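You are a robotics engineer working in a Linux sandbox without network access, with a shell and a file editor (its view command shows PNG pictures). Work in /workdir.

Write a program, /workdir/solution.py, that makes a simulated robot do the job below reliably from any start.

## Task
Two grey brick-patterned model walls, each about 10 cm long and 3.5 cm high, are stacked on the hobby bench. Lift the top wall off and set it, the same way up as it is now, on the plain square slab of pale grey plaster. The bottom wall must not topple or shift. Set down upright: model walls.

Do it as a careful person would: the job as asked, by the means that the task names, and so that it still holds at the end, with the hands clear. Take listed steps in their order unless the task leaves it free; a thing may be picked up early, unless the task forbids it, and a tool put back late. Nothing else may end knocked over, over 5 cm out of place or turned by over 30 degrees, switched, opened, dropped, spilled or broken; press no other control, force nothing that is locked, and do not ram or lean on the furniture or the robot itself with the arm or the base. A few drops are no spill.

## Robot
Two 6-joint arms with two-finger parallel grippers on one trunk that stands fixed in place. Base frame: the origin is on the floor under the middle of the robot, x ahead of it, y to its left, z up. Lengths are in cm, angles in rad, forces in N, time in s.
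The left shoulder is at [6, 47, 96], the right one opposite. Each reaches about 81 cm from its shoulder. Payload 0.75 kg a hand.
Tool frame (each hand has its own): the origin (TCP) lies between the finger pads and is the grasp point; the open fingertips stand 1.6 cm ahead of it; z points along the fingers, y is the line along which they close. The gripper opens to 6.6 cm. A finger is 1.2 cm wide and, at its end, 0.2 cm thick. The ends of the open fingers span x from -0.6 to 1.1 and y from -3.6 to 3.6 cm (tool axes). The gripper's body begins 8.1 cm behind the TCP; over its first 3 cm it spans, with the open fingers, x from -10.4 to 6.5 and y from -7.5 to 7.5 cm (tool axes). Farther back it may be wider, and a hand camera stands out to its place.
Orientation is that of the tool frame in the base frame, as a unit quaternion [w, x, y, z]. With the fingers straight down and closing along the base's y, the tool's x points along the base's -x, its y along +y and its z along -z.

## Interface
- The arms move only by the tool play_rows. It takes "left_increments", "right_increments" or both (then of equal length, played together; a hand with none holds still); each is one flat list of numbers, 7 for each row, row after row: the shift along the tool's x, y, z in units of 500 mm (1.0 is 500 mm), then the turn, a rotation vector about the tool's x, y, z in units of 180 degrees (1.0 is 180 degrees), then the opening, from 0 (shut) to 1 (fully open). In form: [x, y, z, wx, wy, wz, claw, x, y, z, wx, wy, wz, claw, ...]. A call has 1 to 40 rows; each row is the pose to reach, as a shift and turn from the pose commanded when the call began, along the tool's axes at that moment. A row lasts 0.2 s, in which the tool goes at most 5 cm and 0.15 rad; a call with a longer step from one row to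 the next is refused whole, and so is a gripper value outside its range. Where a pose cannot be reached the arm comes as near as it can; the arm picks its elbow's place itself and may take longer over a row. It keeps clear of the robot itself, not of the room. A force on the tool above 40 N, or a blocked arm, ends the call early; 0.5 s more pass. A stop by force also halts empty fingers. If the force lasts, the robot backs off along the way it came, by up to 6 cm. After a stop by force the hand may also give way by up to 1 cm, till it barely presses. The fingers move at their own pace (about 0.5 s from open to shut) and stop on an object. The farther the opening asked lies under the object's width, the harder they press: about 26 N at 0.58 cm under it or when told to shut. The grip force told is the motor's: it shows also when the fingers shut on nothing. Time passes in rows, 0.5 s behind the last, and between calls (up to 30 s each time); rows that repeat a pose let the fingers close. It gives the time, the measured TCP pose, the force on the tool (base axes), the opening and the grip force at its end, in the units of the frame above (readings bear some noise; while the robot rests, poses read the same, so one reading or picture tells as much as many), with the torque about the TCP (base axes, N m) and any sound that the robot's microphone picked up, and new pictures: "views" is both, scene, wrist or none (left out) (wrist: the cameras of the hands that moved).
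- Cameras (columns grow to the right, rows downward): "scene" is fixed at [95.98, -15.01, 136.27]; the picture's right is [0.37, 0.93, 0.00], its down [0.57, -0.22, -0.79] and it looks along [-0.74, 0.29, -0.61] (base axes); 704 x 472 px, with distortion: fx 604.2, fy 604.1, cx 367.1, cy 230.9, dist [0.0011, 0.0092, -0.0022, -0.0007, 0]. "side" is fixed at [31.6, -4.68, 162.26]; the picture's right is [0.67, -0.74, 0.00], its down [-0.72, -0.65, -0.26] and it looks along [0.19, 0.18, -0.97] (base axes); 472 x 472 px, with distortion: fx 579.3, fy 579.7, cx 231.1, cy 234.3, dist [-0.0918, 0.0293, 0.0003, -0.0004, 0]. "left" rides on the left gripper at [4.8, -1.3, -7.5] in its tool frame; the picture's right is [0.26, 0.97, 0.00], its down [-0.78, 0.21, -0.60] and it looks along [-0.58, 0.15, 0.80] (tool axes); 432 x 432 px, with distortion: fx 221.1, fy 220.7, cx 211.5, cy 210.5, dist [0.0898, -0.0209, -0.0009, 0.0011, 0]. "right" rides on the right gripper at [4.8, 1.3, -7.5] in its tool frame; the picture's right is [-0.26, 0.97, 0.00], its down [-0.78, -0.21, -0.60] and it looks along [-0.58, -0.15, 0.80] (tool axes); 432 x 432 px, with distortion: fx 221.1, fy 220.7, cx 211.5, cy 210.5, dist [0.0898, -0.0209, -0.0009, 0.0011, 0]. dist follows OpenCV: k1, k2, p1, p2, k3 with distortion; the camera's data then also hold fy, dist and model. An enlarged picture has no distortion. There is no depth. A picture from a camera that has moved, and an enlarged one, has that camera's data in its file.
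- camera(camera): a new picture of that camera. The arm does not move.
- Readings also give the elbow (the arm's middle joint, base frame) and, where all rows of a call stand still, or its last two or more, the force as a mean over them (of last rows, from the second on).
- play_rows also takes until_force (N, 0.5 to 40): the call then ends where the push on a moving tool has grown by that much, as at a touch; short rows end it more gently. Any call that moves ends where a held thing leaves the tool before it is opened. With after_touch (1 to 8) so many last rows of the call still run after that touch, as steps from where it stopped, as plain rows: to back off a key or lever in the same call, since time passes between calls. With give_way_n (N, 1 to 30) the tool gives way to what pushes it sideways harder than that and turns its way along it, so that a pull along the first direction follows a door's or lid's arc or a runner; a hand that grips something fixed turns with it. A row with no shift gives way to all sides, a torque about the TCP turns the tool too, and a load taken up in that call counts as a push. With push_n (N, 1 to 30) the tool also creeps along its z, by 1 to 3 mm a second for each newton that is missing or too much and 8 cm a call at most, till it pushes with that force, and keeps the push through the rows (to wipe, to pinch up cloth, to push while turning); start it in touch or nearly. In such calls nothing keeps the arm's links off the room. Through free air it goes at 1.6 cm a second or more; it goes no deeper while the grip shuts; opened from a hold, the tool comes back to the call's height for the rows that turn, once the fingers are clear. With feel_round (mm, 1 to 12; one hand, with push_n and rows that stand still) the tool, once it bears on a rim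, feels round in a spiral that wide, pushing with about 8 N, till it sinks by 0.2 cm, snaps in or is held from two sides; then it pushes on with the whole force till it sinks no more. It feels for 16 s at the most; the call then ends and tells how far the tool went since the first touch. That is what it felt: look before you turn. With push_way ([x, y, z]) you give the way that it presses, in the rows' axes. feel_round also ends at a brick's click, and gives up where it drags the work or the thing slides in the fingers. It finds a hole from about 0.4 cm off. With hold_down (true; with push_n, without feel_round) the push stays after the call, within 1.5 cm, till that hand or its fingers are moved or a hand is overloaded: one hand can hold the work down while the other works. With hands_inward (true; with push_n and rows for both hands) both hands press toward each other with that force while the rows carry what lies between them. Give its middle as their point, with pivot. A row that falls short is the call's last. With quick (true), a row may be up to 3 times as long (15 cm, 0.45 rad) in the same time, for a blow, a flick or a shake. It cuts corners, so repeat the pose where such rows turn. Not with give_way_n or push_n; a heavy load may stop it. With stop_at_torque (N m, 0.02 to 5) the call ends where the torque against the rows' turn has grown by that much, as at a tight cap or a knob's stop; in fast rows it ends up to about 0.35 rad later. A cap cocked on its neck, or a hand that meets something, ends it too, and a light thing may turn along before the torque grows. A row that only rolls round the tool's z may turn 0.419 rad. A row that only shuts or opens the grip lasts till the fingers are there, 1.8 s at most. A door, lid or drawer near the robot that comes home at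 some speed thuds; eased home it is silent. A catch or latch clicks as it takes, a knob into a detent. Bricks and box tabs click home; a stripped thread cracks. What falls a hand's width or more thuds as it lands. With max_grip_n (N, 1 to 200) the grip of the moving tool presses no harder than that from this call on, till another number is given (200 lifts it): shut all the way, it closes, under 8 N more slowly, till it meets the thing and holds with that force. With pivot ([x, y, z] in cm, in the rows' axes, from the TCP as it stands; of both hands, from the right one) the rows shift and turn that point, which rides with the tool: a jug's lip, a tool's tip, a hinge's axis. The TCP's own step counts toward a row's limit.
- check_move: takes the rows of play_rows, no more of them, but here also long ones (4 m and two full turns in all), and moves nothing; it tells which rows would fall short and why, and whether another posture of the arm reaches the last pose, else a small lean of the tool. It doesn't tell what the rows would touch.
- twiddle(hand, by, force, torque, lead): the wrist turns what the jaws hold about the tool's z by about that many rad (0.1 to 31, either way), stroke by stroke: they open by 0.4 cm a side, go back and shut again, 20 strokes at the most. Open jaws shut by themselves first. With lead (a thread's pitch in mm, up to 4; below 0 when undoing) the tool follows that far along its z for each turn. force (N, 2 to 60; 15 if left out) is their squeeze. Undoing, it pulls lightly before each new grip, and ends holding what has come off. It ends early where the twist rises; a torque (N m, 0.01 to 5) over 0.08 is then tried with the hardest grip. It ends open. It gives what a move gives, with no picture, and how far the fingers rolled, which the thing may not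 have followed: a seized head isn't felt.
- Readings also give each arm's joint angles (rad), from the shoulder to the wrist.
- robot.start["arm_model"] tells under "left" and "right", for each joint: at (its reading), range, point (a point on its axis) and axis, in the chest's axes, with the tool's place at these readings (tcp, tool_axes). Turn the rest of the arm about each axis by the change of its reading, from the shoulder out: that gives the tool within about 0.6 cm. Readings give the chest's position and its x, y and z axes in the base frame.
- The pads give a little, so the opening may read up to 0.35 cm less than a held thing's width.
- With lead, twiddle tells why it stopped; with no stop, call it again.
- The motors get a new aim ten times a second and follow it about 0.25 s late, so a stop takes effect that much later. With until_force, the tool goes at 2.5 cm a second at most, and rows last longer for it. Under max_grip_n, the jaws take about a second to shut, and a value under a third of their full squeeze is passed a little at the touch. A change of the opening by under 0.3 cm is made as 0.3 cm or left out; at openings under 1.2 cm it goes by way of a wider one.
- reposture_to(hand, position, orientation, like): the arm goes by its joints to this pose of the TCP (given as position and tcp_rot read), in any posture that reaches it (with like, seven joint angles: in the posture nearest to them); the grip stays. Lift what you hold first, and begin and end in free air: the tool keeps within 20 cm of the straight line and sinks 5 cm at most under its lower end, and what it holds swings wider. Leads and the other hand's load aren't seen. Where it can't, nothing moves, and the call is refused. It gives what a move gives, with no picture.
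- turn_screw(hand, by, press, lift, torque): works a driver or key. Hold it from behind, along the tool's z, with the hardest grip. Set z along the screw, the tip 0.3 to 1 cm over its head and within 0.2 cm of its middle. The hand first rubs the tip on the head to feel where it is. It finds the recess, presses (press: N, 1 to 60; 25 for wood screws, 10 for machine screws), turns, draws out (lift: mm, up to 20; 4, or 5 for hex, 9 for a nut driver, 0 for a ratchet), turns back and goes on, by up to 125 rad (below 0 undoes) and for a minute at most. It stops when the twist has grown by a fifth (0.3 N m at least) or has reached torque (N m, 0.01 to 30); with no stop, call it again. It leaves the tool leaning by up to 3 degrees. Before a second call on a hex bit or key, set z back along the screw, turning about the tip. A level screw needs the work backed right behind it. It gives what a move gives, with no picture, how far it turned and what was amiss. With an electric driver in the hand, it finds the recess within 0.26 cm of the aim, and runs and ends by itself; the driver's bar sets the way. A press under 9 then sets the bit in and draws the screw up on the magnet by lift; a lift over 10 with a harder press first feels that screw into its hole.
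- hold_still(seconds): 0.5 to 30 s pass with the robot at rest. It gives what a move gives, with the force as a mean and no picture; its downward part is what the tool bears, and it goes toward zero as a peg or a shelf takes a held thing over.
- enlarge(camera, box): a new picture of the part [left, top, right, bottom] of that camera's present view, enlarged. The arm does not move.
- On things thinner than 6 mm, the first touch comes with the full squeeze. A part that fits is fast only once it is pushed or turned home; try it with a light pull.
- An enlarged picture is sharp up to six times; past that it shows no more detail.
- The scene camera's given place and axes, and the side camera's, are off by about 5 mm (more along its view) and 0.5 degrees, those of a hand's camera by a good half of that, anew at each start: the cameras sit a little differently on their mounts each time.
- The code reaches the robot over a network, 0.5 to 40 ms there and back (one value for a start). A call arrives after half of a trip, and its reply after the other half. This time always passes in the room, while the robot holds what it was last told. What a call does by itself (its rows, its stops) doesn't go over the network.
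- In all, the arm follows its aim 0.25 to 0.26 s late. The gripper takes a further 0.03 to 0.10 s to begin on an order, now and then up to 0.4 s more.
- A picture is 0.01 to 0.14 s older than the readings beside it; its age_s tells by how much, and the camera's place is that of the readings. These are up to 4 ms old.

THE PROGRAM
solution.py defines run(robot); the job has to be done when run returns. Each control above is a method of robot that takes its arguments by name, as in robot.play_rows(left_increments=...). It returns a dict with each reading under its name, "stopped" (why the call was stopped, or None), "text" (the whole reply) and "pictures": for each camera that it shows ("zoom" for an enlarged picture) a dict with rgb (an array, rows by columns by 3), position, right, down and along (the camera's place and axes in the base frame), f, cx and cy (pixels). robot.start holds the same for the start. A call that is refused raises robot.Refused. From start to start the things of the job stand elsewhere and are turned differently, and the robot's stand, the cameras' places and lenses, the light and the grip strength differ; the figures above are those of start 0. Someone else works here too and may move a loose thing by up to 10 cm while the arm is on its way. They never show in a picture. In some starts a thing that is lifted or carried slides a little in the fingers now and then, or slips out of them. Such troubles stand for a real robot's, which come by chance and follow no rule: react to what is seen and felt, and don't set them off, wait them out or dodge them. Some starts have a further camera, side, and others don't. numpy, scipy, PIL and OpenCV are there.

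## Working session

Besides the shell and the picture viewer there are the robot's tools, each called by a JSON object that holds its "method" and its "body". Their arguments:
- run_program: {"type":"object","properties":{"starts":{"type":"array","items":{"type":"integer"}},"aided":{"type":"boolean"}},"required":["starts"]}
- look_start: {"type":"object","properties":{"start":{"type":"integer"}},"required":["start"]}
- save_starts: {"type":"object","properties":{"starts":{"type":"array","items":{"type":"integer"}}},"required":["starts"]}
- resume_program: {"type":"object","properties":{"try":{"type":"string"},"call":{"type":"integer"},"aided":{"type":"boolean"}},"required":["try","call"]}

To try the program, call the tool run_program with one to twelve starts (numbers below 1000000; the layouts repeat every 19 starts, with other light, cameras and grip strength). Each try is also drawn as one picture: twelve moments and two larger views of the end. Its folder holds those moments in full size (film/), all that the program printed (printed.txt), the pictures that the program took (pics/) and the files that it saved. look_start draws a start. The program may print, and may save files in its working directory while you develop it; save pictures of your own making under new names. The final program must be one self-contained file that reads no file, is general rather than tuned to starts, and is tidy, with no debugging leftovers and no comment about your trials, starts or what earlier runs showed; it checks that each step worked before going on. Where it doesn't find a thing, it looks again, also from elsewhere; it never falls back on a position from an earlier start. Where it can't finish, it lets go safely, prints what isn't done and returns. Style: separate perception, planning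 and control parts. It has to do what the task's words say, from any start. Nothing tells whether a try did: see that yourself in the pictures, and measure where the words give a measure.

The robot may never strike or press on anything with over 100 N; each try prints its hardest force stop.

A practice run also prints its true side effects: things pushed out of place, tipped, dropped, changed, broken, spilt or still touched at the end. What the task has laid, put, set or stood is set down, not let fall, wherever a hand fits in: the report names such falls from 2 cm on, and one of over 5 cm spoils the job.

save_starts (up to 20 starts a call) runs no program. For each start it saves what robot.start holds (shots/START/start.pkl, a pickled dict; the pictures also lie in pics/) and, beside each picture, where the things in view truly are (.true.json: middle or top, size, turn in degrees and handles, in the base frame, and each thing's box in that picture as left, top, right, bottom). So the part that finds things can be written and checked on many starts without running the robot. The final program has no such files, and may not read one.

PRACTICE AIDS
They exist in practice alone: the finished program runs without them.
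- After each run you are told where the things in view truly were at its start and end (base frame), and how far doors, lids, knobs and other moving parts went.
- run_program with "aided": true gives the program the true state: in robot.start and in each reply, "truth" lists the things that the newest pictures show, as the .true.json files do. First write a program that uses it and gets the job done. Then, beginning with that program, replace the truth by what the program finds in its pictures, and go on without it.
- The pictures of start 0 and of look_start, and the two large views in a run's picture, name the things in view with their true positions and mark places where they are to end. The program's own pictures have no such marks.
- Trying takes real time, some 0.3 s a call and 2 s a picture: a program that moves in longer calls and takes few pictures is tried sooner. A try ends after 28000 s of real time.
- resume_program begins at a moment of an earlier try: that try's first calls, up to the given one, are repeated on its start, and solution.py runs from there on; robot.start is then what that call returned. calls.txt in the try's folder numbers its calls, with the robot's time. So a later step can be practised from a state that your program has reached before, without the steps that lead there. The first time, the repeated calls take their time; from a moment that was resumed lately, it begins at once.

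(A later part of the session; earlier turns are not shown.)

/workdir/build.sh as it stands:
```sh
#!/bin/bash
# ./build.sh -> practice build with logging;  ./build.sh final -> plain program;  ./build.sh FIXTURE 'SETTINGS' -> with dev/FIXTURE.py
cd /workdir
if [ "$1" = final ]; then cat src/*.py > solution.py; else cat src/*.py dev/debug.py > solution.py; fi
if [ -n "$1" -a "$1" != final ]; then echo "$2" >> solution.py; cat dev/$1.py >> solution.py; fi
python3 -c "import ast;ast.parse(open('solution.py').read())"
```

```bash
cd /workdir && grep -n -B8 -A8 "^STOP" runs/034_start1033/trace.txt | cut -c1-220; grep -n "place \|grasp " runs/034_start1033/trace.txt | cut -c1-140
```

```text
66-     evidence 0.00
67-   measure#19 slab shift [0.05 0.45 0.22] turn [-0.13  0.79 13.66] agreed 0.31
68-     evidence 0.00
69-   measure#20 slab shift [ 0.2  -0.38  0.47] turn [-0.31 -0.65 -1.23] agreed 0.30
70-     evidence 0.30
71-     flex left [0.29 0.   0.17] [-1.08  0.5  -0.06] q [-0.26  0.37  0.29] True
72-  place 19.516805250804488 False [52.  -7.2 81.8] -67.50000000000001
73-  t=47.1 left rows 12 at [60.27 -6.08 88.7 ] err [ 8.81 -0.3   1.83] dq [   49   189  -416 -1314   -97  1577] way [ 1  1 -1 -1  1  1] mid [  1 -30   1  -5  -7  10] slack 6.5 F [-20.5, 23.7, 0.8] w 2.07 stopped in row 
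74:STOP stopped in row 4 (left hand): the force on the tool passed its limit at 40 N (the readings are from after the stop); the commanded pose is now the mea slack 2.0 w 2.07
75-  t=47.8 sync left moved [0.01 0.02 0.02] None
76-  t=51.1 left rows 12 at [51.24 -5.58 86.21] err [-0.22  0.17 -0.66] dq [ 2  2 12 -8 -6  8] way [-1  1  1  1  1 -1] mid [  0 -31  -9   1  -3   4] slack 6.5 F [-2.2, -0.4, -0.1] w 2.07 
77-   measure#21 wall shift [ 0.03 -0.04  0.86] turn [ 3.48  1.57 -0.05] agreed 0.86
78-   search [9.  9.  1.8] 0.94 [62.53 -7.72 80.9 ]
79-   search [9.  9.  1.8] 0.94 [63.24 -9.75 80.9 ]
80-  t=53.5 left rows 4 at [51.52 -5.82 84.72] err [ 0.1  -0.13  0.88] dq [  0 -12  -5 -21   3  20] way [-1  1  1  1  1 -1] mid [  0 -22  -5  16  -5 -12] slack 7.3 F [2.3, -2.7, 4.3] w 2.07 
81-   measure#22 wall shift [ 0.01 -0.01 -0.02] turn [0.23 0.05 0.04] agreed 0.84
82-  t=55.3 left rows 2 at [51.41 -5.79 83.62] err [ 0.   -0.1   0.28] dq [ 1 -3 -2  4  1  0] way [-1  1  1  1  1 -1] mid [ -1 -20  -4  13  -5 -12] slack 7.3 F [3.1, -3.2, 4.8] w 2.07 
30:  grasp left span 2.2 tilt 60 off 0.7 skew 0
43:  grasp left span 2.2 tilt 60 off 0.7 skew 0
56:  place 15.955047591209796 True [61.93 -7.11 83.6 ] -35.99999999999999
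72:  place 19.516805250804488 False [52.  -7.2 81.8] -67.50000000000001
112:  grasp right span 2.2 tilt 39 off -0.0 skew -24
125:  grasp right span 2.2 tilt 39 off -0.0 skew -30
139:  place 1.5527717863945414 True [63.02 -9.58 83.6 ] 40.0
```

View /workdir/runs/034_start1035/film.png

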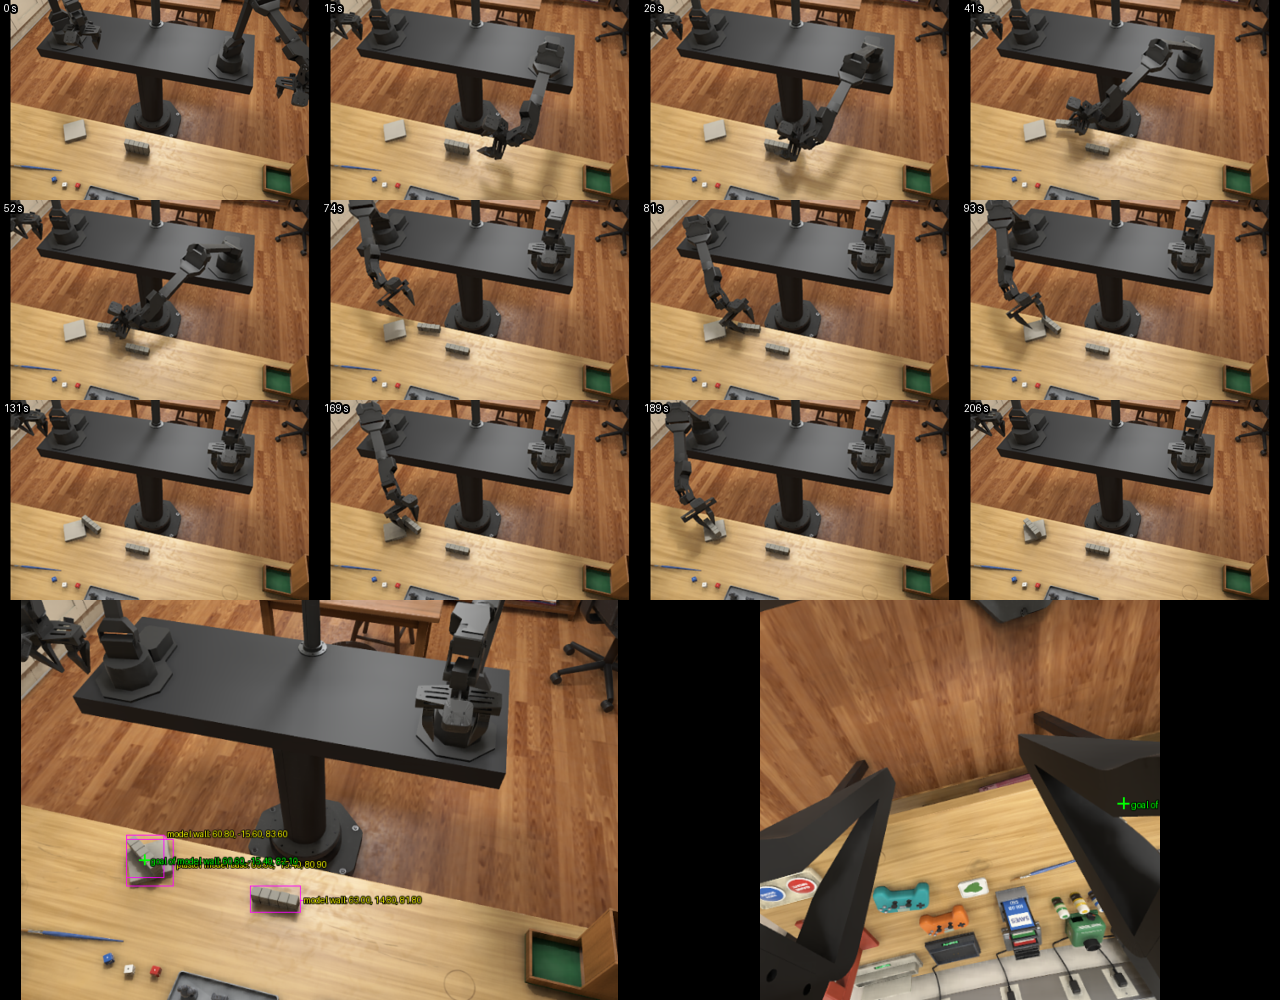

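{"method": "run_program", "body": {"starts": [1036,1037,1038,1039,1040,1041,1042,1043,1044,1045,1046,1047]}}

```text
start 1036: the program ran to its end; ended at 122 s after 87 calls; force stops 0; side effects: none; picture: runs/035_start1036/film.png
truly, at the start (base frame, cm): model wall middle [58.0, 12.7, 85.4], turned -90.0 degrees; plaster model base middle [58.1, -12.4, 80.9], turned -3.0 degrees; model wall middle [58.0, 12.7, 81.8], turned -90.0 degrees; die middle [77.5, 12.0, 80.8], turned -90.0 degrees
truly, at the end (base frame, cm): model wall middle [58.1, -12.2, 83.6], turned -119.0 degrees; plaster model base middle [58.1, -12.4, 80.9], turned -3.0 degrees; model wall middle [58.0, 12.7, 81.8], turned -90.0 degrees; badge middle [58.5, -68.7, 80.7], turned -90.0 degrees; teal gamepad right thumb stick middle [71.0, -50.6, 83.7], turned to -0.0 degrees (shut 0.0, open 20.0); teal gamepad left thumb stick middle [71.9, -47.1, 83.7], turned to -0.0 degrees (shut 0.0, open 20.0)
truly, parts that move: resin curing box door turns from 0 (shut) to 120 (open) degrees: 0 at the start, 0 to 0 on the way, 0 at the end; orange gamepad left thumb stick turns from 0 (shut) to 20 (open) degrees: -0 at the start, -0 to -0 on the way, -0 at the end; orange gamepad left stick base turns from 0 (shut) to 20 (open) degrees: 0 at the start, 0 to 0 on the way, 0 at the end; teal gamepad right thumb stick turns from 0 (shut) to 20 (open) degrees: -0 at the start, -0 to -0 on the way, -0 at the end; teal gamepad left thumb stick turns from 0 (shut) to 20 (open) degrees: -0 at the start, -0 to -0 on the way, -0 at the end
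leg: left span 2.2 tilt 42 off -0.0 skew 0 | slid 2.1 cm 4 deg
leg: right span 2.2 tilt 45 off -0.0 skew -9 | slid 0.2 cm 2 deg
The top wall stands on the slab.

start 1037: the program ran to its end; ended at 68 s after 46 calls; force stops 0; side effects: none; picture: runs/035_start1037/film.png
truly, at the start (base frame, cm): model wall middle [58.0, 23.7, 85.4], turned -90.0 degrees; plaster model base middle [59.8, 1.5, 80.9], turned 155.0 degrees; model wall middle [58.0, 23.7, 81.8], turned -90.0 degrees; dice tower middle [57.5, 74.5, 88.5], turned 0.0 degrees; nickel middle [52.9, 93.5, 80.5], turned 111.0 degrees; quarter middle [56.5, 92.9, 80.5], turned 19.0 degrees; dime middle [54.3, 97.9, 80.5], turned 44.0 degrees; quarter middle [52.7, 100.9, 80.5], turned -23.0 degrees
truly, at the end (base frame, cm): model wall middle [59.9, 1.6, 83.6], turned -43.0 degrees; plaster model base middle [59.8, 1.5, 80.9], turned 155.0 degrees; model wall middle [57.9, 23.7, 81.8], turned -90.0 degrees
leg: left span 2.2 tilt 42 off -0.0 skew 0 | slid 0.4 cm 1 deg
The top wall stands on the slab.

start 1038: the program ran to its end; ended at 65 s after 44 calls; force stops 0; side effects: none; picture: runs/035_start1038/film.png
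truly, at the start (base frame, cm): model wall middle [58.0, 3.4, 85.4], turned -90.0 degrees; plaster model base middle [64.2, -19.3, 80.9], turned 21.0 degrees; model wall middle [58.0, 3.4, 81.8], turned -90.0 degrees; dice tower middle [57.5, 79.5, 88.5], turned 0.0 degrees; quarter middle [56.5, 97.9, 80.5], turned 19.0 degrees; game cartridge middle [70.8, 85.0, 84.2], turned -90.0 degrees; art brush middle [75.0, -18.5, 80.5], turned -82.0 degrees; arcade token middle [58.1, 101.3, 80.5], turned -48.0 degrees; coin dish middle [55.5, 103.5, 80.6], turned -90.0 degrees; game disc middle [78.2, 68.0, 86.5], turned -90.0 degrees
truly, at the end (base frame, cm): model wall middle [64.5, -19.1, 83.6], turned -126.0 degrees; plaster model base middle [64.2, -19.3, 80.9], turned 21.0 degrees; model wall middle [58.1, 3.4, 81.8], turned -92.0 degrees
truly, parts that move: teal gamepad left thumb stick turns from 0 (shut) to 20 (open) degrees: -0 at the start, -0 to -0 on the way, -0 at the end; teal gamepad right thumb stick turns from 0 (shut) to 20 (open) degrees: -0 at the start, -0 to -0 on the way, -0 at the end; teal gamepad battery button slides from 0 (shut) to 2 (open) mm: -0 at the start, -0 to -0 on the way, -0 at the end; orange gamepad left thumb stick turns from 0 (shut) to 20 (open) degrees: -0 at the start, -0 to -0 on the way, -0 at the end
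leg: right span 2.2 tilt 60 off 0.7 skew -9 | slid 0.2 cm 3 deg
The top wall stands on the slab.

start 1039: the program ran to its end; ended at 113 s after 78 calls; force stops 0; side effects: none; picture: runs/035_start1039/film.png
truly, at the start (base frame, cm): model wall middle [58.0, 5.0, 85.4], turned -90.0 degrees; plaster model base middle [60.7, -20.2, 80.9], turned 114.0 degrees; model wall middle [58.0, 5.0, 81.8], turned -90.0 degrees
truly, at the end (base frame, cm): model wall middle [61.0, -20.2, 83.6], turned -118.0 degrees; plaster model base middle [60.7, -20.2, 80.9], turned 114.0 degrees; model wall middle [58.0, 5.0, 81.8], turned -90.0 degrees
truly, parts that move: teal gamepad left thumb stick turns from 0 (shut) to 20 (open) degrees: -0 at the start, -0 to -0 on the way, -0 at the end
leg: left span 2.2 tilt 48 off 0.7 skew 2 | slid 0.3 cm 2 deg
leg: right span 2.2 tilt 39 off -0.0 skew -9 | slid 0.2 cm 2 deg
The top wall stands on the slab.

start 1040: the program ran to its end; ended at 126 s after 95 calls; force stops 0; side effects: none; picture: runs/035_start1040/film.png
truly, at the start (base frame, cm): model wall middle [53.9, 10.0, 85.4], turned -90.0 degrees; plaster model base middle [58.6, -10.6, 80.9], turned -23.0 degrees; model wall middle [53.9, 10.0, 81.8], turned -90.0 degrees
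truly, at the end (base frame, cm): model wall middle [59.1, -10.6, 83.6], turned -129.0 degrees; plaster model base middle [58.6, -10.6, 80.9], turned -23.0 degrees; model wall middle [53.9, 10.0, 81.8], turned -90.0 degrees
leg: left span 2.2 tilt 36 off -0.0 skew 0 | slid 0.6 cm 1 deg
leg: right span 2.2 tilt 39 off -0.0 skew 0 | slid 1.0 cm 2 deg
leg: right span 2.2 tilt 39 off -0.0 skew 0 | slid 2.0 cm 5 deg
The top wall stands on the slab.

start 1041: the program ran to its end; ended at 66 s after 46 calls; force stops 0; side effects: none; picture: runs/035_start1041/film.png
truly, at the start (base frame, cm): model wall middle [58.0, 12.8, 85.4], turned -90.0 degrees; plaster model base middle [55.4, 0.0, 80.9], turned 177.0 degrees; model wall middle [58.0, 12.8, 81.8], turned -90.0 degrees; art brush middle [75.0, -8.5, 80.5], turned -82.0 degrees; die middle [77.5, 12.0, 80.8], turned -90.0 degrees
truly, at the end (base frame, cm): model wall middle [55.3, 0.0, 83.6], turned -60.0 degrees; plaster model base middle [55.4, 0.0, 80.9], turned 177.0 degrees; model wall middle [57.9, 12.8, 81.8], turned -90.0 degrees
truly, parts that move: resin curing box door turns from 0 (shut) to 120 (open) degrees: 0 at the start, 0 to 0 on the way, 0 at the end
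leg: left span 2.2 tilt 42 off -0.0 skew 0 | slid 0.0 cm 1 deg
The top wall stands on the slab.

start 1042: the program ran to its end; ended at 138 s after 97 calls; force stops 0; side effects: none; picture: runs/035_start1042/film.png
truly, at the start (base frame, cm): model wall middle [63.1, 10.0, 85.4], turned -90.0 degrees; plaster model base middle [64.7, -19.4, 80.9], turned -159.0 degrees; model wall middle [63.1, 10.0, 81.8], turned -90.0 degrees; dice tower middle [57.5, 74.5, 88.5], turned 0.0 degrees; nickel middle [52.9, 93.5, 80.5], turned 111.0 degrees; dime middle [54.3, 97.9, 80.5], turned 44.0 degrees; coin dish middle [55.5, 98.5, 80.6], turned -90.0 degrees; game cartridge middle [70.8, 80.0, 84.2], turned -90.0 degrees; arcade token middle [56.9, 100.1, 80.5], turned -115.0 degrees; game cartridge middle [75.3, 80.0, 84.2], turned -90.0 degrees; arcade token middle [57.5, 103.5, 80.5], turned 178.0 degrees
truly, at the end (base frame, cm): model wall middle [64.8, -19.2, 83.6], turned -129.0 degrees; plaster model base middle [64.7, -19.4, 80.9], turned -159.0 degrees; model wall middle [63.1, 10.0, 81.8], turned -90.0 degrees
truly, parts that move: teal gamepad left thumb stick turns from 0 (shut) to 20 (open) degrees: -0 at the start, -0 to -0 on the way, -0 at the end
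leg: left span 2.2 tilt 54 off 0.7 skew 6 | slid 0.2 cm 2 deg
leg: right span 2.2 tilt 45 off -0.0 skew -4 | slid 2.2 cm 1 deg
leg: right span 2.2 tilt 45 off -0.0 skew -4 | slid 0.2 cm 1 deg
The top wall stands on the slab.

start 1043: the program ran to its end; ended at 123 s after 84 calls; force stops 0; side effects: none; picture: runs/035_start1043/film.png
truly, at the start (base frame, cm): model wall middle [58.0, 14.9, 85.4], turned -90.0 degrees; plaster model base middle [64.3, -12.9, 80.9], turned -18.0 degrees; model wall middle [58.0, 14.9, 81.8], turned -90.0 degrees; dice tower middle [57.5, 69.5, 88.5], turned 0.0 degrees; nickel middle [52.9, 88.5, 80.5], turned 111.0 degrees; quarter middle [56.5, 87.9, 80.5], turned 19.0 degrees; coin dish middle [55.5, 93.5, 80.6], turned -90.0 degrees; arcade token middle [58.1, 91.3, 80.5], turned -48.0 degrees; art brush middle [75.0, -28.5, 80.5], turned -82.0 degrees; die middle [77.5, -18.0, 80.8], turned -50.0 degrees; die middle [78.5, -13.0, 80.8], turned -70.0 degrees; die middle [77.5, -8.0, 80.8], turned -90.0 degrees
truly, at the end (base frame, cm): model wall middle [64.6, -12.8, 83.6], turned -133.0 degrees; plaster model base middle [64.3, -12.9, 80.9], turned -18.0 degrees; model wall middle [58.0, 14.9, 81.8], turned -89.0 degrees
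leg: left span 2.2 tilt 45 off -0.0 skew 0 | slid 2.3 cm 1 deg
leg: right span 2.2 tilt 42 off -0.0 skew -12 | slid 0.1 cm 1 deg
The top wall stands on the slab.

start 1044: the program ran to its end; ended at 122 s after 84 calls; force stops 0; side effects: none; picture: runs/035_start1044/film.png
truly, at the start (base frame, cm): model wall middle [53.7, 10.0, 85.4], turned -90.0 degrees; plaster model base middle [60.4, -13.8, 80.9], turned -164.0 degrees; model wall middle [53.7, 10.0, 81.8], turned -90.0 degrees; dice tower middle [57.5, 74.5, 88.5], turned 0.0 degrees; quarter middle [56.5, 92.9, 80.5], turned 19.0 degrees; arcade token middle [58.1, 96.3, 80.5], turned -48.0 degrees; coin dish middle [55.5, 98.5, 80.6], turned -90.0 degrees; quarter middle [52.7, 100.9, 80.5], turned -23.0 degrees
truly, at the end (base frame, cm): model wall middle [60.6, -13.9, 83.6], turned -124.0 degrees; plaster model base middle [60.4, -13.8, 80.9], turned -164.0 degrees; model wall middle [53.7, 10.0, 81.8], turned -90.0 degrees
leg: left span 2.2 tilt 36 off -0.0 skew 0 | slid 0.1 cm 1 deg
leg: right span 2.2 tilt 42 off -0.0 skew -2 | slid 1.8 cm 4 deg
The top wall stands on the slab.

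start 1045: the program ran to its end; ended at 63 s after 45 calls; force stops 0; side effects: none; picture: runs/035_start1045/film.png
truly, at the start (base frame, cm): model wall middle [54.7, 15.0, 85.4], turned -90.0 degrees; plaster model base middle [54.9, 0.8, 80.9], turned -88.0 degrees; model wall middle [54.7, 15.0, 81.8], turned -90.0 degrees
truly, at the end (base frame, cm): model wall middle [54.8, 0.7, 83.6], turned -52.0 degrees; plaster model base middle [54.9, 0.8, 80.9], turned -88.0 degrees; model wall middle [54.7, 15.0, 81.8], turned -90.0 degrees
leg: left span 2.2 tilt 39 off -0.0 skew 0 | slid 0.1 cm 1 deg
The top wall stands on the slab.

start 1046: the program ran to its end; ended at 60 s after 46 calls; force stops 0; side effects: none; picture: runs/035_start1046/film.png
truly, at the start (base frame, cm): model wall middle [51.9, 5.0, 85.4], turned -90.0 degrees; plaster model base middle [62.9, -4.4, 80.9], turned 16.0 degrees; model wall middle [51.9, 5.0, 81.8], turned -90.0 degrees; rechargeable battery middle [77.4, 24.5, 83.0], turned -90.0 degrees; rechargeable battery middle [77.4, 28.5, 83.0], turned -90.0 degrees
truly, at the end (base frame, cm): model wall middle [63.1, -4.5, 83.6], turned -122.0 degrees; plaster model base middle [62.9, -4.4, 80.9], turned 16.0 degrees; model wall middle [51.9, 5.0, 81.8], turned -90.0 degrees; dice tower middle [57.5, 69.5, 88.5], turned 0.0 degrees
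truly, parts that move: resin curing box start button slides from 0 (shut) to 3 (open) mm: -0 at the start, -0 to -0 on the way, -0 at the end; resin curing box door turns from 0 (shut) to 120 (open) degrees: 0 at the start, 0 to 0 on the way, 0 at the end
leg: right span 2.2 tilt 51 off -0.0 skew 0 | slid 0.1 cm 2 deg
The top wall stands on the slab.

start 1047: the program ran to its end; ended at 65 s after 45 calls; force stops 0; side effects: none; picture: runs/035_start1047/film.png
truly, at the start (base frame, cm): model wall middle [61.7, 15.0, 85.4], turned -90.0 degrees; plaster model base middle [53.5, 0.2, 80.9], turned 146.0 degrees; model wall middle [61.7, 15.0, 81.8], turned -90.0 degrees; dice tower middle [57.5, 79.5, 88.5], turned 0.0 degrees; nickel middle [52.9, 98.5, 80.5], turned 111.0 degrees; quarter middle [56.5, 97.9, 80.5], turned 19.0 degrees
truly, at the end (base frame, cm): model wall middle [53.6, 0.5, 83.6], turned -68.0 degrees; plaster model base middle [53.5, 0.2, 80.9], turned 146.0 degrees; model wall middle [61.7, 15.0, 81.8], turned -90.0 degrees
leg: left span 2.2 tilt 51 off -0.0 skew 4 | slid 0.1 cm 2 deg
The top wall stands on the slab.
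```

{"method": "run_program", "body": {"starts": [1048,1049,1050,1051,1052,1053,1054,1055,1056,1057,1058,1059]}}

```text
start 1048: the program ran to its end; ended at 85 s after 62 calls; force stops 0; side effects: none; picture: runs/036_start1048/film.png
truly, at the start (base frame, cm): model wall middle [58.0, 11.2, 85.4], turned -90.0 degrees; plaster model base middle [56.6, -2.8, 80.9], turned -87.0 degrees; model wall middle [58.0, 11.2, 81.8], turned -90.0 degrees
truly, at the end (base frame, cm): model wall middle [56.9, -2.8, 83.6], turned -44.0 degrees; plaster model base middle [56.6, -2.8, 80.9], turned -87.0 degrees; model wall middle [57.9, 11.2, 81.8], turned -90.0 degrees
leg: left span 2.2 tilt 42 off -0.0 skew 0 | slid 1.8 cm 3 deg
leg: left span 2.2 tilt 42 off -0.0 skew 0 | slid 0.3 cm 1 deg
The top wall stands on the slab.

start 1049: the program ran to its end; ended at 121 s after 82 calls; force stops 0; side effects: none; picture: runs/036_start1049/film.png
truly, at the start (base frame, cm): model wall middle [58.0, 7.0, 85.4], turned -90.0 degrees; plaster model base middle [65.1, -11.2, 80.9], turned -129.0 degrees; model wall middle [58.0, 7.0, 81.8], turned -90.0 degrees
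truly, at the end (base frame, cm): model wall middle [65.3, -11.4, 83.6], turned -150.0 degrees; plaster model base middle [65.1, -11.2, 80.9], turned -129.0 degrees; model wall middle [58.0, 7.0, 81.8], turned -90.0 degrees
leg: left span 2.2 tilt 48 off -0.0 skew 0 | slid 0.5 cm 2 deg
leg: right span 2.2 tilt 42 off -0.0 skew -4 | slid 0.6 cm 2 deg
The top wall stands on the slab.

start 1050: the program ran to its end; ended at 77 s after 53 calls; force stops 0; side effects: none; picture: runs/036_start1050/film.png
truly, at the start (base frame, cm): model wall middle [67.2, 15.0, 85.4], turned -90.0 degrees; plaster model base middle [58.6, -2.8, 80.9], turned 174.0 degrees; model wall middle [67.2, 15.0, 81.8], turned -90.0 degrees
truly, at the end (base frame, cm): model wall middle [59.0, -2.6, 83.6], turned -63.0 degrees; plaster model base middle [58.6, -2.8, 80.9], turned 174.0 degrees; model wall middle [67.2, 15.0, 81.8], turned -89.0 degrees
truly, parts that move: battery tester slider slides from 0 (shut) to 30 (open) mm: 0 at the start, 0 to 0 on the way, 0 at the end
leg: left span 2.2 tilt 60 off 0.7 skew 15 | slid 0.1 cm 2 deg
The top wall stands on the slab.

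start 1051: the program ran to its end; ended at 120 s after 80 calls; force stops 0; side effects: none; picture: runs/036_start1051/film.png
truly, at the start (base frame, cm): model wall middle [53.9, 15.0, 85.4], turned -90.0 degrees; plaster model base middle [55.9, -15.6, 80.9], turned 87.0 degrees; model wall middle [53.9, 15.0, 81.8], turned -90.0 degrees
truly, at the end (base frame, cm): model wall middle [56.0, -15.4, 83.6], turned -113.0 degrees; plaster model base middle [55.9, -15.6, 80.9], turned 87.0 degrees; model wall middle [53.9, 15.0, 81.8], turned -90.0 degrees
truly, parts that move: battery tester slider slides from 0 (shut) to 30 (open) mm: 0 at the start, 0 to 0 on the way, 0 at the end
leg: left span 2.2 tilt 36 off -0.0 skew 0 | slid 0.1 cm 1 deg
leg: right span 2.2 tilt 45 off -0.0 skew -15 | slid 0.1 cm 2 deg
The top wall stands on the slab.

start 1052: the program ran to its end; ended at 125 s after 80 calls; force stops 0; side effects: none; picture: runs/036_start1052/film.png
truly, at the start (base frame, cm): model wall middle [58.0, 5.0, 85.4], turned -90.0 degrees; plaster model base middle [63.1, -8.8, 80.9], turned -94.0 degrees; model wall middle [58.0, 5.0, 81.8], turned -90.0 degrees; art brush middle [75.0, -18.5, 80.5], turned -82.0 degrees; palette with green paint middle [76.5, -40.0, 80.4], turned -90.0 degrees; die middle [77.5, 2.0, 80.8], turned -90.0 degrees; computer drive middle [82.5, -30.0, 85.5], turned -90.0 degrees; robot figure middle [80.0, 16.5, 83.0], turned -90.0 degrees; golem figure middle [80.0, 10.0, 82.6], turned -90.0 degrees; die middle [77.5, -8.0, 80.8], turned -50.0 degrees; print tray middle [80.0, 16.5, 80.6], turned -90.0 degrees; owl figure middle [80.0, 23.0, 82.9], turned -90.0 degrees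; die middle [78.5, -3.0, 80.8], turned -70.0 degrees
truly, at the end (base frame, cm): model wall middle [63.2, -8.8, 83.6], turned -136.0 degrees; plaster model base middle [63.1, -8.8, 80.9], turned -94.0 degrees; model wall middle [58.1, 5.0, 81.8], turned -89.0 degrees
truly, parts that move: resin curing box door turns from 0 (shut) to 120 (open) degrees: 0 at the start, 0 to 0 on the way, 0 at the end; resin curing box time dial turns from 0 (shut) to 120 (open) degrees: 0 at the start, 0 to 0 on the way, 0 at the end; resin curing box start button slides from 0 (shut) to 3 (open) mm: -0 at the start, -0 to -0 on the way, -0 at the end
leg: left span 2.2 tilt 48 off -0.0 skew 2 | slid 0.1 cm 2 deg
leg: right span 2.2 tilt 42 off -0.0 skew -12 | slid 0.1 cm 2 deg
The top wall stands on the slab.

start 1053: the program ran to its end; ended at 122 s after 80 calls; force stops 0; side effects: none; picture: runs/036_start1053/film.png
truly, at the start (base frame, cm): model wall middle [58.0, 16.1, 85.4], turned -90.0 degrees; plaster model base middle [65.9, -8.0, 80.9], turned 100.0 degrees; model wall middle [58.0, 16.1, 81.8], turned -90.0 degrees; dice tower middle [57.5, 69.5, 88.5], turned 0.0 degrees; nickel middle [52.9, 88.5, 80.5], turned 111.0 degrees; quarter middle [56.5, 87.9, 80.5], turned 19.0 degrees; dime middle [54.3, 92.9, 80.5], turned 44.0 degrees; quarter middle [52.7, 95.9, 80.5], turned -23.0 degrees; coin dish middle [55.5, 93.5, 80.6], turned -90.0 degrees; arcade token middle [58.1, 91.3, 80.5], turned -48.0 degrees; arcade token middle [56.9, 95.1, 80.5], turned -115.0 degrees; quarter middle [53.3, 99.3, 80.5], turned -90.0 degrees; arcade token middle [57.5, 98.5, 80.5], turned 178.0 degrees; game cartridge middle [70.8, 75.0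, 84.2], turned -90.0 degrees
truly, at the end (base frame, cm): model wall middle [66.1, -7.8, 83.6], turned -141.0 degrees; plaster model base middle [65.9, -8.0, 80.9], turned 100.0 degrees; model wall middle [58.0, 16.1, 81.8], turned -90.0 degrees; dice tower middle [57.5, 69.5, 88.5], turned 0.0 degrees
leg: left span 2.2 tilt 42 off -0.0 skew 0 | slid 0.2 cm 1 deg
leg: right span 2.2 tilt 45 off -0.0 skew -12 | slid 0.3 cm 1 deg
The top wall stands on the slab.

start 1054: the program ran to its end; ended at 120 s after 84 calls; force stops 0; side effects: none; picture: runs/036_start1054/film.png
truly, at the start (base frame, cm): model wall middle [63.0, 14.8, 85.4], turned -90.0 degrees; plaster model base middle [60.6, -15.4, 80.9], turned 33.0 degrees; model wall middle [63.0, 14.8, 81.8], turned -90.0 degrees; dice tower middle [62.5, 74.5, 88.5], turned 0.0 degrees; nickel middle [57.9, 93.5, 80.5], turned 111.0 degrees; quarter middle [61.5, 92.9, 80.5], turned 19.0 degrees; dime middle [59.3, 97.9, 80.5], turned 44.0 degrees; quarter middle [57.7, 100.9, 80.5], turned -23.0 degrees
truly, at the end (base frame, cm): model wall middle [60.7, -15.5, 83.6], turned -121.0 degrees; plaster model base middle [60.6, -15.4, 80.9], turned 33.0 degrees; model wall middle [63.0, 14.8, 81.8], turned -90.0 degrees
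leg: left span 2.2 tilt 51 off 0.7 skew 4 | slid 0.0 cm 3 deg
leg: right span 2.2 tilt 42 off -0.0 skew -24 | slid 0.2 cm 1 deg
The top wall stands on the slab.

start 1055: the program ran to its end; ended at 123 s after 84 calls; force stops 0; side effects: none; picture: runs/036_start1055/film.png
truly, at the start (base frame, cm): model wall middle [58.0, 12.7, 85.4], turned -90.0 degrees; plaster model base middle [58.1, -12.4, 80.9], turned -3.0 degrees; model wall middle [58.0, 12.7, 81.8], turned -90.0 degrees; dice tower middle [57.5, 89.5, 88.5], turned 0.0 degrees
truly, at the end (base frame, cm): model wall middle [58.3, -12.2, 83.6], turned -120.0 degrees; plaster model base middle [58.1, -12.4, 80.9], turned -3.0 degrees; model wall middle [58.0, 12.7, 81.8], turned -90.0 degrees; teal gamepad right thumb stick middle [71.0, -50.6, 83.7], turned to -0.0 degrees (shut 0.0, open 20.0); badge middle [58.5, -68.7, 80.7], turned -90.0 degrees; teal gamepad left thumb stick middle [71.9, -47.1, 83.7], turned to -0.0 degrees (shut 0.0, open 20.0)
truly, parts that move: orange gamepad left thumb stick turns from 0 (shut) to 20 (open) degrees: -0 at the start, -0 to -0 on the way, -0 at the end; orange gamepad right thumb stick turns from 0 (shut) to 20 (open) degrees: -0 at the start, -0 to -0 on the way, -0 at the end; orange gamepad battery button slides from 0 (shut) to 2 (open) mm: -0 at the start, -0 to -0 on the way, -0 at the end; teal gamepad right thumb stick turns from 0 (shut) to 20 (open) degrees: -0 at the start, -0 to -0 on the way, -0 at the end; teal gamepad left thumb stick turns from 0 (shut) to 20 (open) degrees: -0 at the start, -0 to -0 on the way, -0 at the end
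leg: left span 2.2 tilt 45 off -0.0 skew 0 | slid 0.5 cm 4 deg
leg: right span 2.2 tilt 42 off -0.0 skew -12 | slid 0.2 cm 1 deg
The top wall stands on the slab.

start 1056: the program ran to its end; ended at 65 s after 43 calls; force stops 0; side effects: none; picture: runs/036_start1056/film.png
truly, at the start (base frame, cm): model wall middle [58.0, 23.7, 85.4], turned -90.0 degrees; plaster model base middle [59.8, 1.5, 80.9], turned 156.0 degrees; model wall middle [58.0, 23.7, 81.8], turned -90.0 degrees; rechargeable battery middle [77.4, 33.5, 83.0], turned -90.0 degrees; rechargeable battery middle [77.4, 29.5, 83.0], turned -90.0 degrees; rechargeable battery middle [77.4, 37.5, 83.0], turned -90.0 degrees; rechargeable battery middle [77.4, 41.5, 83.0], turned -90.0 degrees; battery rack middle [79.5, 35.5, 80.9], turned -90.0 degrees; alkaline battery middle [81.6, 33.5, 83.0], turned -90.0 degrees; alkaline battery middle [81.6, 37.5, 83.0], turned -90.0 degrees
truly, at the end (base frame, cm): model wall middle [59.8, 1.6, 83.6], turned -43.0 degrees; plaster model base middle [59.8, 1.5, 80.9], turned 156.0 degrees; model wall middle [58.0, 23.7, 81.8], turned -90.0 degrees
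leg: left span 2.2 tilt 45 off -0.0 skew 0 | slid 0.2 cm 1 deg
The top wall stands on the slab.

start 1057: the program ran to its end; ended at 138 s after 95 calls; force stops 0; side effects: none; picture: runs/036_start1057/film.png
truly, at the start (base frame, cm): model wall middle [58.0, 3.4, 85.4], turned -90.0 degrees; plaster model base middle [64.2, -19.3, 80.9], turned 21.0 degrees; model wall middle [58.0, 3.4, 81.8], turned -90.0 degrees
truly, at the end (base frame, cm): model wall middle [64.3, -19.5, 83.6], turned -129.0 degrees; plaster model base middle [64.2, -19.3, 80.9], turned 21.0 degrees; model wall middle [57.9, 3.4, 81.8], turned -90.0 degrees
truly, parts that move: paint mixer mode dial turns from 0 (shut) to 120 (open) degrees: 0 at the start, 0 to 0 on the way, 0 at the end
leg: left span 2.2 tilt 51 off -0.0 skew 4 | slid 1.9 cm 1 deg
leg: left span 2.2 tilt 51 off -0.0 skew 4 | slid 0.2 cm 0 deg
leg: right span 2.2 tilt 42 off -0.0 skew -12 | slid 0.3 cm 2 deg
The top wall stands on the slab.

start 1058: the program ran to its end; ended at 119 s after 78 calls; force stops 0; side effects: none; picture: runs/036_start1058/film.png
truly, at the start (base frame, cm): model wall middle [58.0, 5.0, 85.4], turned -90.0 degrees; plaster model base middle [60.7, -20.2, 80.9], turned 114.0 degrees; model wall middle [58.0, 5.0, 81.8], turned -90.0 degrees
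truly, at the end (base frame, cm): model wall middle [60.9, -20.2, 83.6], turned -117.0 degrees; plaster model base middle [60.7, -20.2, 80.9], turned 114.0 degrees; model wall middle [58.0, 5.0, 81.8], turned -90.0 degrees
leg: left span 2.2 tilt 51 off 0.7 skew 0 | slid 0.3 cm 2 deg
leg: right span 2.2 tilt 39 off -0.0 skew -9 | slid 0.2 cm 2 deg
The top wall stands on the slab.

start 1059: the program ran to its end; ended at 122 s after 85 calls; force stops 0; side effects: none; picture: runs/036_start1059/film.png
truly, at the start (base frame, cm): model wall middle [53.9, 10.0, 85.4], turned -90.0 degrees; plaster model base middle [58.6, -10.6, 80.9], turned -23.0 degrees; model wall middle [53.9, 10.0, 81.8], turned -90.0 degrees
truly, at the end (base frame, cm): model wall middle [59.0, -10.7, 83.6], turned -117.0 degrees; plaster model base middle [58.6, -10.6, 80.9], turned -23.0 degrees; model wall middle [53.9, 10.0, 81.8], turned -90.0 degrees
leg: left span 2.2 tilt 36 off -0.0 skew 0 | slid 0.1 cm 1 deg
leg: right span 2.2 tilt 45 off 0.7 skew 0 | slid 0.2 cm 1 deg
The top wall stands on the slab.
```

```bash
cd /workdir && cp -r src dev/src_036 && cat dev/moved.py && ./build.sh drag 'DROP_SHARE=(.3,.8); DROP_ROLL=(.6,.9)' && echo ok
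```

```text
# ---- fixture: the belief is displaced, as if the thing had been moved from there
_fx = {}
def _displace(obs, name):
    w = obs.world; rng = _fx["rng"]
    block = w.slab if name == "slab" else w.target
    others = [w.base, w.wall] if name == "slab" else [w.slab] + [w.base] * (not w.stacked)
    for _ in range(500):
        a, d = rng.uniform(0, 6.28), rng.uniform(3, 10)
        m = small_motion(np.array([d * np.cos(a), d * np.sin(a), 0, 0, 0, rng.uniform(-.3, .3)]), block.pose.origin)
        b = block.moved(m)
        if 52 < b.pose.origin[0] < 66 and abs(b.pose.origin[1]) < 22 and all(o.distance(b.lattice(5) * FLAT + o.pose.origin * UP).min() > 2.5 for o in others): break
    setattr(w, "slab" if name == "slab" else "target", b)
    for k in list(obs.last_seen):
        if k[1] == name: obs.last_seen[k] = obs.last_seen[k].moved(m)
    print("FIXTURE", name, "believed", b.pose.origin[:2], "instead of", block.pose.origin[:2], "mode", _fx["mode"], "cameras", obs.fixed)
_init = Observer.__init__
def _init2(self, robot, arms):
    _init(self, robot, arms)
    import os, re
    n = int(re.search(r"start(\d+)", os.getcwd()).group(1)) if "start" in os.getcwd() else int(abs(robot.start["left_position"][0]) * 1000)
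    _fx.update(rng=np.random.default_rng(n), mode=MODES[n % len(MODES)], done=False, n=0)
    if NO_SIDE: self.fixed = ["scene"]
Observer.__init__ = _init2
_sv = Observer.survey
def _sv2(self, views):
    _sv(self, views)
    if _fx["mode"] in ("stack", "stack-blind", "slab") and not _fx["done"]:
        _fx["done"] = True; _displace(self, _fx["mode"].split("-")[0])
Observer.survey = _sv2
_nm3 = Observer.notice_moves
def _nm4(self):
    if "blind" in _fx["mode"]: return []
    return _nm3(self)
Observer.notice_moves = _nm4
_pp3 = Job.plan_place
def _pp4(self, aside=False):
    if _fx["mode"].startswith("late") and not _fx["done"]:
        _fx["done"] = True; _displace(self.observer, "slab")
    return _pp3(self, aside)
Job.plan_place = _pp4
_tk = Job.take
def _tk2(self):
    if _fx["mode"] == "relay" and not self.world.stacked and not _fx["done"]:
        _fx["done"] = True; _displace(self.observer, "wall")
    _tk(self)
Job.take = _tk2
ok
```

{"method": "run_program", "body": {"starts": [7,9,3,10,15,17]}}

```text
start 7: the program ran to its end; ended at 430 s after 53 calls; force stops 0; side effects: model wall broken; model wall was dropped, not set down; picture: runs/037_start7/film.png
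truly, at the start (base frame, cm): model wall middle [58.0, 5.0, 85.4], turned -90.0 degrees; plaster model base middle [63.1, -8.8, 80.9], turned -94.0 degrees; model wall middle [58.0, 5.0, 81.8], turned -90.0 degrees
truly, at the end (base frame, cm): model wall middle [1134.1, -6983.5, -5999.9], turned 151.0 degrees; plaster model base middle [63.1, -8.8, 80.9], turned -94.0 degrees; model wall middle [58.1, 5.0, 81.8], turned -90.0 degrees
DROP at [52.57 -7.26 86.57] heading -76 roll -46
Setback: test drop.
fallen 0.53 (array([64.28, -8.92, 82.9 ]), array([-0.,  1.,  0.]))
fallen 0.48 (array([58.71, -8.86, 83.6 ]), array([ 0., -0.,  1.]))
fallen 0.63 (array([ 63.54, -10.75,  83.6 ]), array([-0., -0.,  1.]))
fallen 0.69 (array([ 63.3, -10.9,  83.6]), array([-0., -0.,  1.]))
fallen 0.53 (array([64.27, -8.93, 82.9 ]), array([-0.,  1.,  0.]))
fallen 0.48 (array([58.71, -8.86, 83.6 ]), array([ 0., -0.,  1.]))
fallen 0.63 (array([ 63.53, -10.75,  83.6 ]), array([-0., -0.,  1.]))
fallen 0.69 (array([ 63.3, -10.9,  83.6]), array([-0., -0.,  1.]))
fallen 0.52 (array([62.49, -8.84, 82.9 ]), array([-0.,  1.,  0.]))
fallen 0.50 (array([62.62, -4.56, 82.9 ]), array([ 0.,  1., -0.]))
fallen 0.54 (array([62.75, -7.18, 82.9 ]), array([-0.,  1., -0.]))
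fallen 0.47 (array([61.14, -7.48, 83.6 ]), array([-0.,  0.,  1.]))
Not done: the top wall does not stand on the slab, since the top wall is nowhere to be seen.

start 9: the program ran to its end; ended at 231 s after 117 calls; force stops 0; side effects: none; picture: runs/037_start9/film.png
truly, at the start (base frame, cm): model wall middle [63.0, 14.8, 85.4], turned -90.0 degrees; plaster model base middle [60.6, -15.4, 80.9], turned 33.0 degrees; model wall middle [63.0, 14.8, 81.8], turned -90.0 degrees
truly, at the end (base frame, cm): model wall middle [60.7, -15.3, 83.6], turned -176.0 degrees; plaster model base middle [60.6, -15.4, 80.9], turned 33.0 degrees; model wall middle [63.0, 14.8, 81.8], turned -90.0 degrees
truly, parts that move: battery tester slider slides from 0 (shut) to 30 (open) mm: 0 at the start, 0 to 0 on the way, 0 at the end
DROP at [56.99  1.05 86.63] heading -83 roll 44
Setback: test drop.
fallen 1.05 (array([54.52, -0.42, 81.1 ]), array([-0.,  1.,  0.]))
top side: like 0.77 z [-0.99  0.15 -0.  ] rolls 1
FORCED drag
drag ('right', 'tilt 40', array([ 2.12, -2.12,  0.  ])) from [54.52 -0.42 81.1 ]
leg: right span 3.6 tilt 42 off -0.0 skew -9 | slid 0.1 cm 2 deg
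leg: right span 2.2 tilt 39 off -0.0 skew 0 | slid 0.3 cm 1 deg
The top wall stands on the slab.

start 3: the program ran to its end; ended at 217 s after 104 calls; force stops 0; side effects: none; picture: runs/037_start3/film.png
truly, at the start (base frame, cm): model wall middle [58.0, 11.2, 85.4], turned -90.0 degrees; plaster model base middle [56.6, -2.8, 80.9], turned -87.0 degrees; model wall middle [58.0, 11.2, 81.8], turned -90.0 degrees
truly, at the end (base frame, cm): model wall middle [56.8, -2.8, 83.6], turned -48.0 degrees; plaster model base middle [56.6, -2.8, 80.9], turned -87.0 degrees; model wall middle [58.4, 11.4, 81.8], turned -84.0 degrees
DROP at [57.59  4.83 87.91] heading -78 roll -36
Setback: test drop.
fallen 1.04 (array([53.12,  8.86, 81.8 ]), array([0., 0., 1.]))
fallen 0.91 (array([53.13,  8.82, 81.8 ]), array([-0.,  0.,  1.]))
top side: like 1.00 z [-0.  0.  1.] rolls 0
FORCED drag
drag ('left', 'tilt 17', array([-1.06,  1.06,  0.  ])) from [53.12  8.86 81.8 ]
leg: left span 2.2 tilt 42 off 0.7 skew 0 | slid 2.0 cm 0 deg
leg: left span 2.2 tilt 42 off 0.7 skew 0 | slid 0.2 cm 1 deg
The top wall stands on the slab.

start 10: the program ran to its end; ended at 376 s after 54 calls; force stops 0; side effects: model wall broken; model wall was dropped, not set down; picture: runs/037_start10/film.png
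truly, at the start (base frame, cm): model wall middle [58.0, 12.7, 85.4], turned -90.0 degrees; plaster model base middle [58.1, -12.4, 80.9], turned -3.0 degrees; model wall middle [58.0, 12.7, 81.8], turned -90.0 degrees; art brush middle [75.0, -8.5, 80.5], turned -82.0 degrees; palette with green paint middle [76.5, -30.0, 80.4], turned -90.0 degrees; die middle [77.5, 12.0, 80.8], turned -90.0 degrees
truly, at the end (base frame, cm): model wall middle [1133.5, -6973.8, -5998.9], turned 148.0 degrees; plaster model base middle [58.1, -12.4, 80.9], turned -3.0 degrees; model wall middle [58.0, 12.7, 81.8], turned -90.0 degrees; badge middle [58.5, -68.7, 80.7], turned -90.0 degrees
truly, parts that move: resin curing box door turns from 0 (shut) to 120 (open) degrees: 0 at the start, 0 to 0 on the way, 0 at the end; resin curing box time dial turns from 0 (shut) to 120 (open) degrees: 0 at the start, 0 to 0 on the way, 0 at the end; resin curing box start button slides from 0 (shut) to 3 (open) mm: -0 at the start, -0 to -0 on the way, -0 at the end
DROP at [55.03  6.29 87.81] heading -87 roll -42
Setback: test drop.
fallen 0.48 (array([ 59.92, -11.06,  83.6 ]), array([-0., -0.,  1.]))
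fallen 0.41 (array([58.43, -7.09, 83.6 ]), array([-0., -0.,  1.]))
fallen 0.61 (array([42.45, 12.72, 85.  ]), array([-1.,  0.,  0.]))
fallen 0.37 (array([55.2 ,  9.54, 85.  ]), array([-1.,  0.,  0.]))
fallen 0.48 (array([ 59.81, -11.02,  82.9 ]), array([-0.,  1.,  0.]))
fallen 0.41 (array([58.45, -7.09, 83.6 ]), array([-0., -0.,  1.]))
fallen 0.59 (array([42.46, 12.72, 85.  ]), array([-1.,  0.,  0.]))
fallen 0.55 (array([43.14, 13.14, 85.  ]), array([-1.,  0.,  0.]))
fallen 0.51 (array([ 58.92, -11.14,  82.9 ]), array([-0.,  1., -0.]))
fallen 0.54 (array([55.92, -7.88, 82.9 ]), array([ 0.,  1., -0.]))
fallen 0.33 (array([54.38,  6.45, 85.  ]), array([-1., -0., -0.]))
fallen 0.25 (array([53.98,  6.59, 85.  ]), array([-1.,  0., -0.]))
Not done: the top wall does not stand on the slab, since the top wall is nowhere to be seen.

start 15: the program ran to its end; ended at 93 s after 36 calls; force stops 0; side effects: model wall tipped; picture: runs/037_start15/film.png
truly, at the start (base frame, cm): model wall middle [58.0, 12.8, 85.4], turned -90.0 degrees; plaster model base middle [55.4, 0.0, 80.9], turned 177.0 degrees; model wall middle [58.0, 12.8, 81.8], turned -90.0 degrees
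truly, at the end (base frame, cm): model wall middle [52.7, -0.2, 82.9], turned -42.0 degrees; plaster model base middle [55.4, 0.0, 80.9], turned 177.0 degrees; model wall middle [58.0, 12.8, 81.8], turned -90.0 degrees
DROP at [56.54  1.2  87.61] heading -61 roll -36
Setback: test drop.
fallen 1.16 (array([53.27, -0.69, 82.9 ]), array([-0.,  1., -0.]))
top side: like 0.43 z [-0.67 -0.74 -0.  ] rolls 1
FORCED drag
drag None from [53.27 -0.69 82.9 ]
Not done: the top wall does not stand on the slab, since no arm can take the wall where it is.

start 17: the program ran to its end; ended at 491 s after 148 calls; force stops 0; side effects: none; picture: runs/037_start17/film.png
truly, at the start (base frame, cm): model wall middle [58.0, 14.9, 85.4], turned -90.0 degrees; plaster model base middle [64.3, -12.9, 80.9], turned -18.0 degrees; model wall middle [58.0, 14.9, 81.8], turned -90.0 degrees; dice tower middle [57.5, 69.5, 88.5], turned 0.0 degrees; nickel middle [52.9, 88.5, 80.5], turned 111.0 degrees; quarter middle [56.5, 87.9, 80.5], turned 19.0 degrees; dime middle [54.3, 92.9, 80.5], turned 44.0 degrees; quarter middle [52.7, 95.9, 80.5], turned -23.0 degrees; coin dish middle [55.5, 93.5, 80.6], turned -90.0 degrees; arcade token middle [58.1, 91.3, 80.5], turned -48.0 degrees; arcade token middle [56.9, 95.1, 80.5], turned -115.0 degrees; quarter middle [53.3, 99.3, 80.5], turned -90.0 degrees; game cartridge middle [70.8, 75.0, 84.2], turned -90.0 degrees; arcade token middle [57.5, 98.5, 80.5], turned 178.0 degrees
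truly, at the end (base frame, cm): model wall middle [64.4, -13.0, 83.6], turned -140.0 degrees; plaster model base middle [64.3, -12.9, 80.9], turned -18.0 degrees; model wall middle [58.0, 14.9, 81.8], turned -90.0 degrees
DROP at [53.8   1.73 87.05] heading -84 roll 40
Setback: test drop.
fallen 1.12 (array([58.38,  3.61, 81.1 ]), array([-0.,  1., -0.]))
fallen 1.15 (array([58.46,  3.39, 81.1 ]), array([-0.,  1.,  0.]))
top side: like -0.92 z [ 0.99 -0.15  0.  ] rolls -1
FORCED drag
drag ('left', 'tilt 40', array([-3.9 , -2.25,  0.  ])) from [58.46  3.39 81.1 ]
leg: right span 3.6 tilt 45 off -0.0 skew -4 | slid 0.3 cm 3 deg
Setback: the wall is not where it should be.
fallen 1.06 (array([ 54.04, -10.51,  85.  ]), array([-1., -0.,  0.]))
fallen 1.22 (array([ 54.  , -10.58,  85.  ]), array([-1.,  0.,  0.]))
fallen 1.12 (array([ 54.06, -10.5 ,  85.  ]), array([-1., -0.,  0.]))
fallen 1.22 (array([ 54.  , -10.58,  85.  ]), array([-1.,  0.,  0.]))
fallen 0.83 (array([ 53.74, -10.48,  85.  ]), array([-1.,  0.,  0.]))
fallen 0.91 (array([ 54.11, -10.68,  85.  ]), array([-1.,  0., -0.]))
top side: like 0.00 z [-0.99  0.11 -0.  ] rolls 0
leg: right span 2.2 tilt 39 off -0.0 skew 0 | slid 0.1 cm 0 deg
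The top wall stands on the slab.
```

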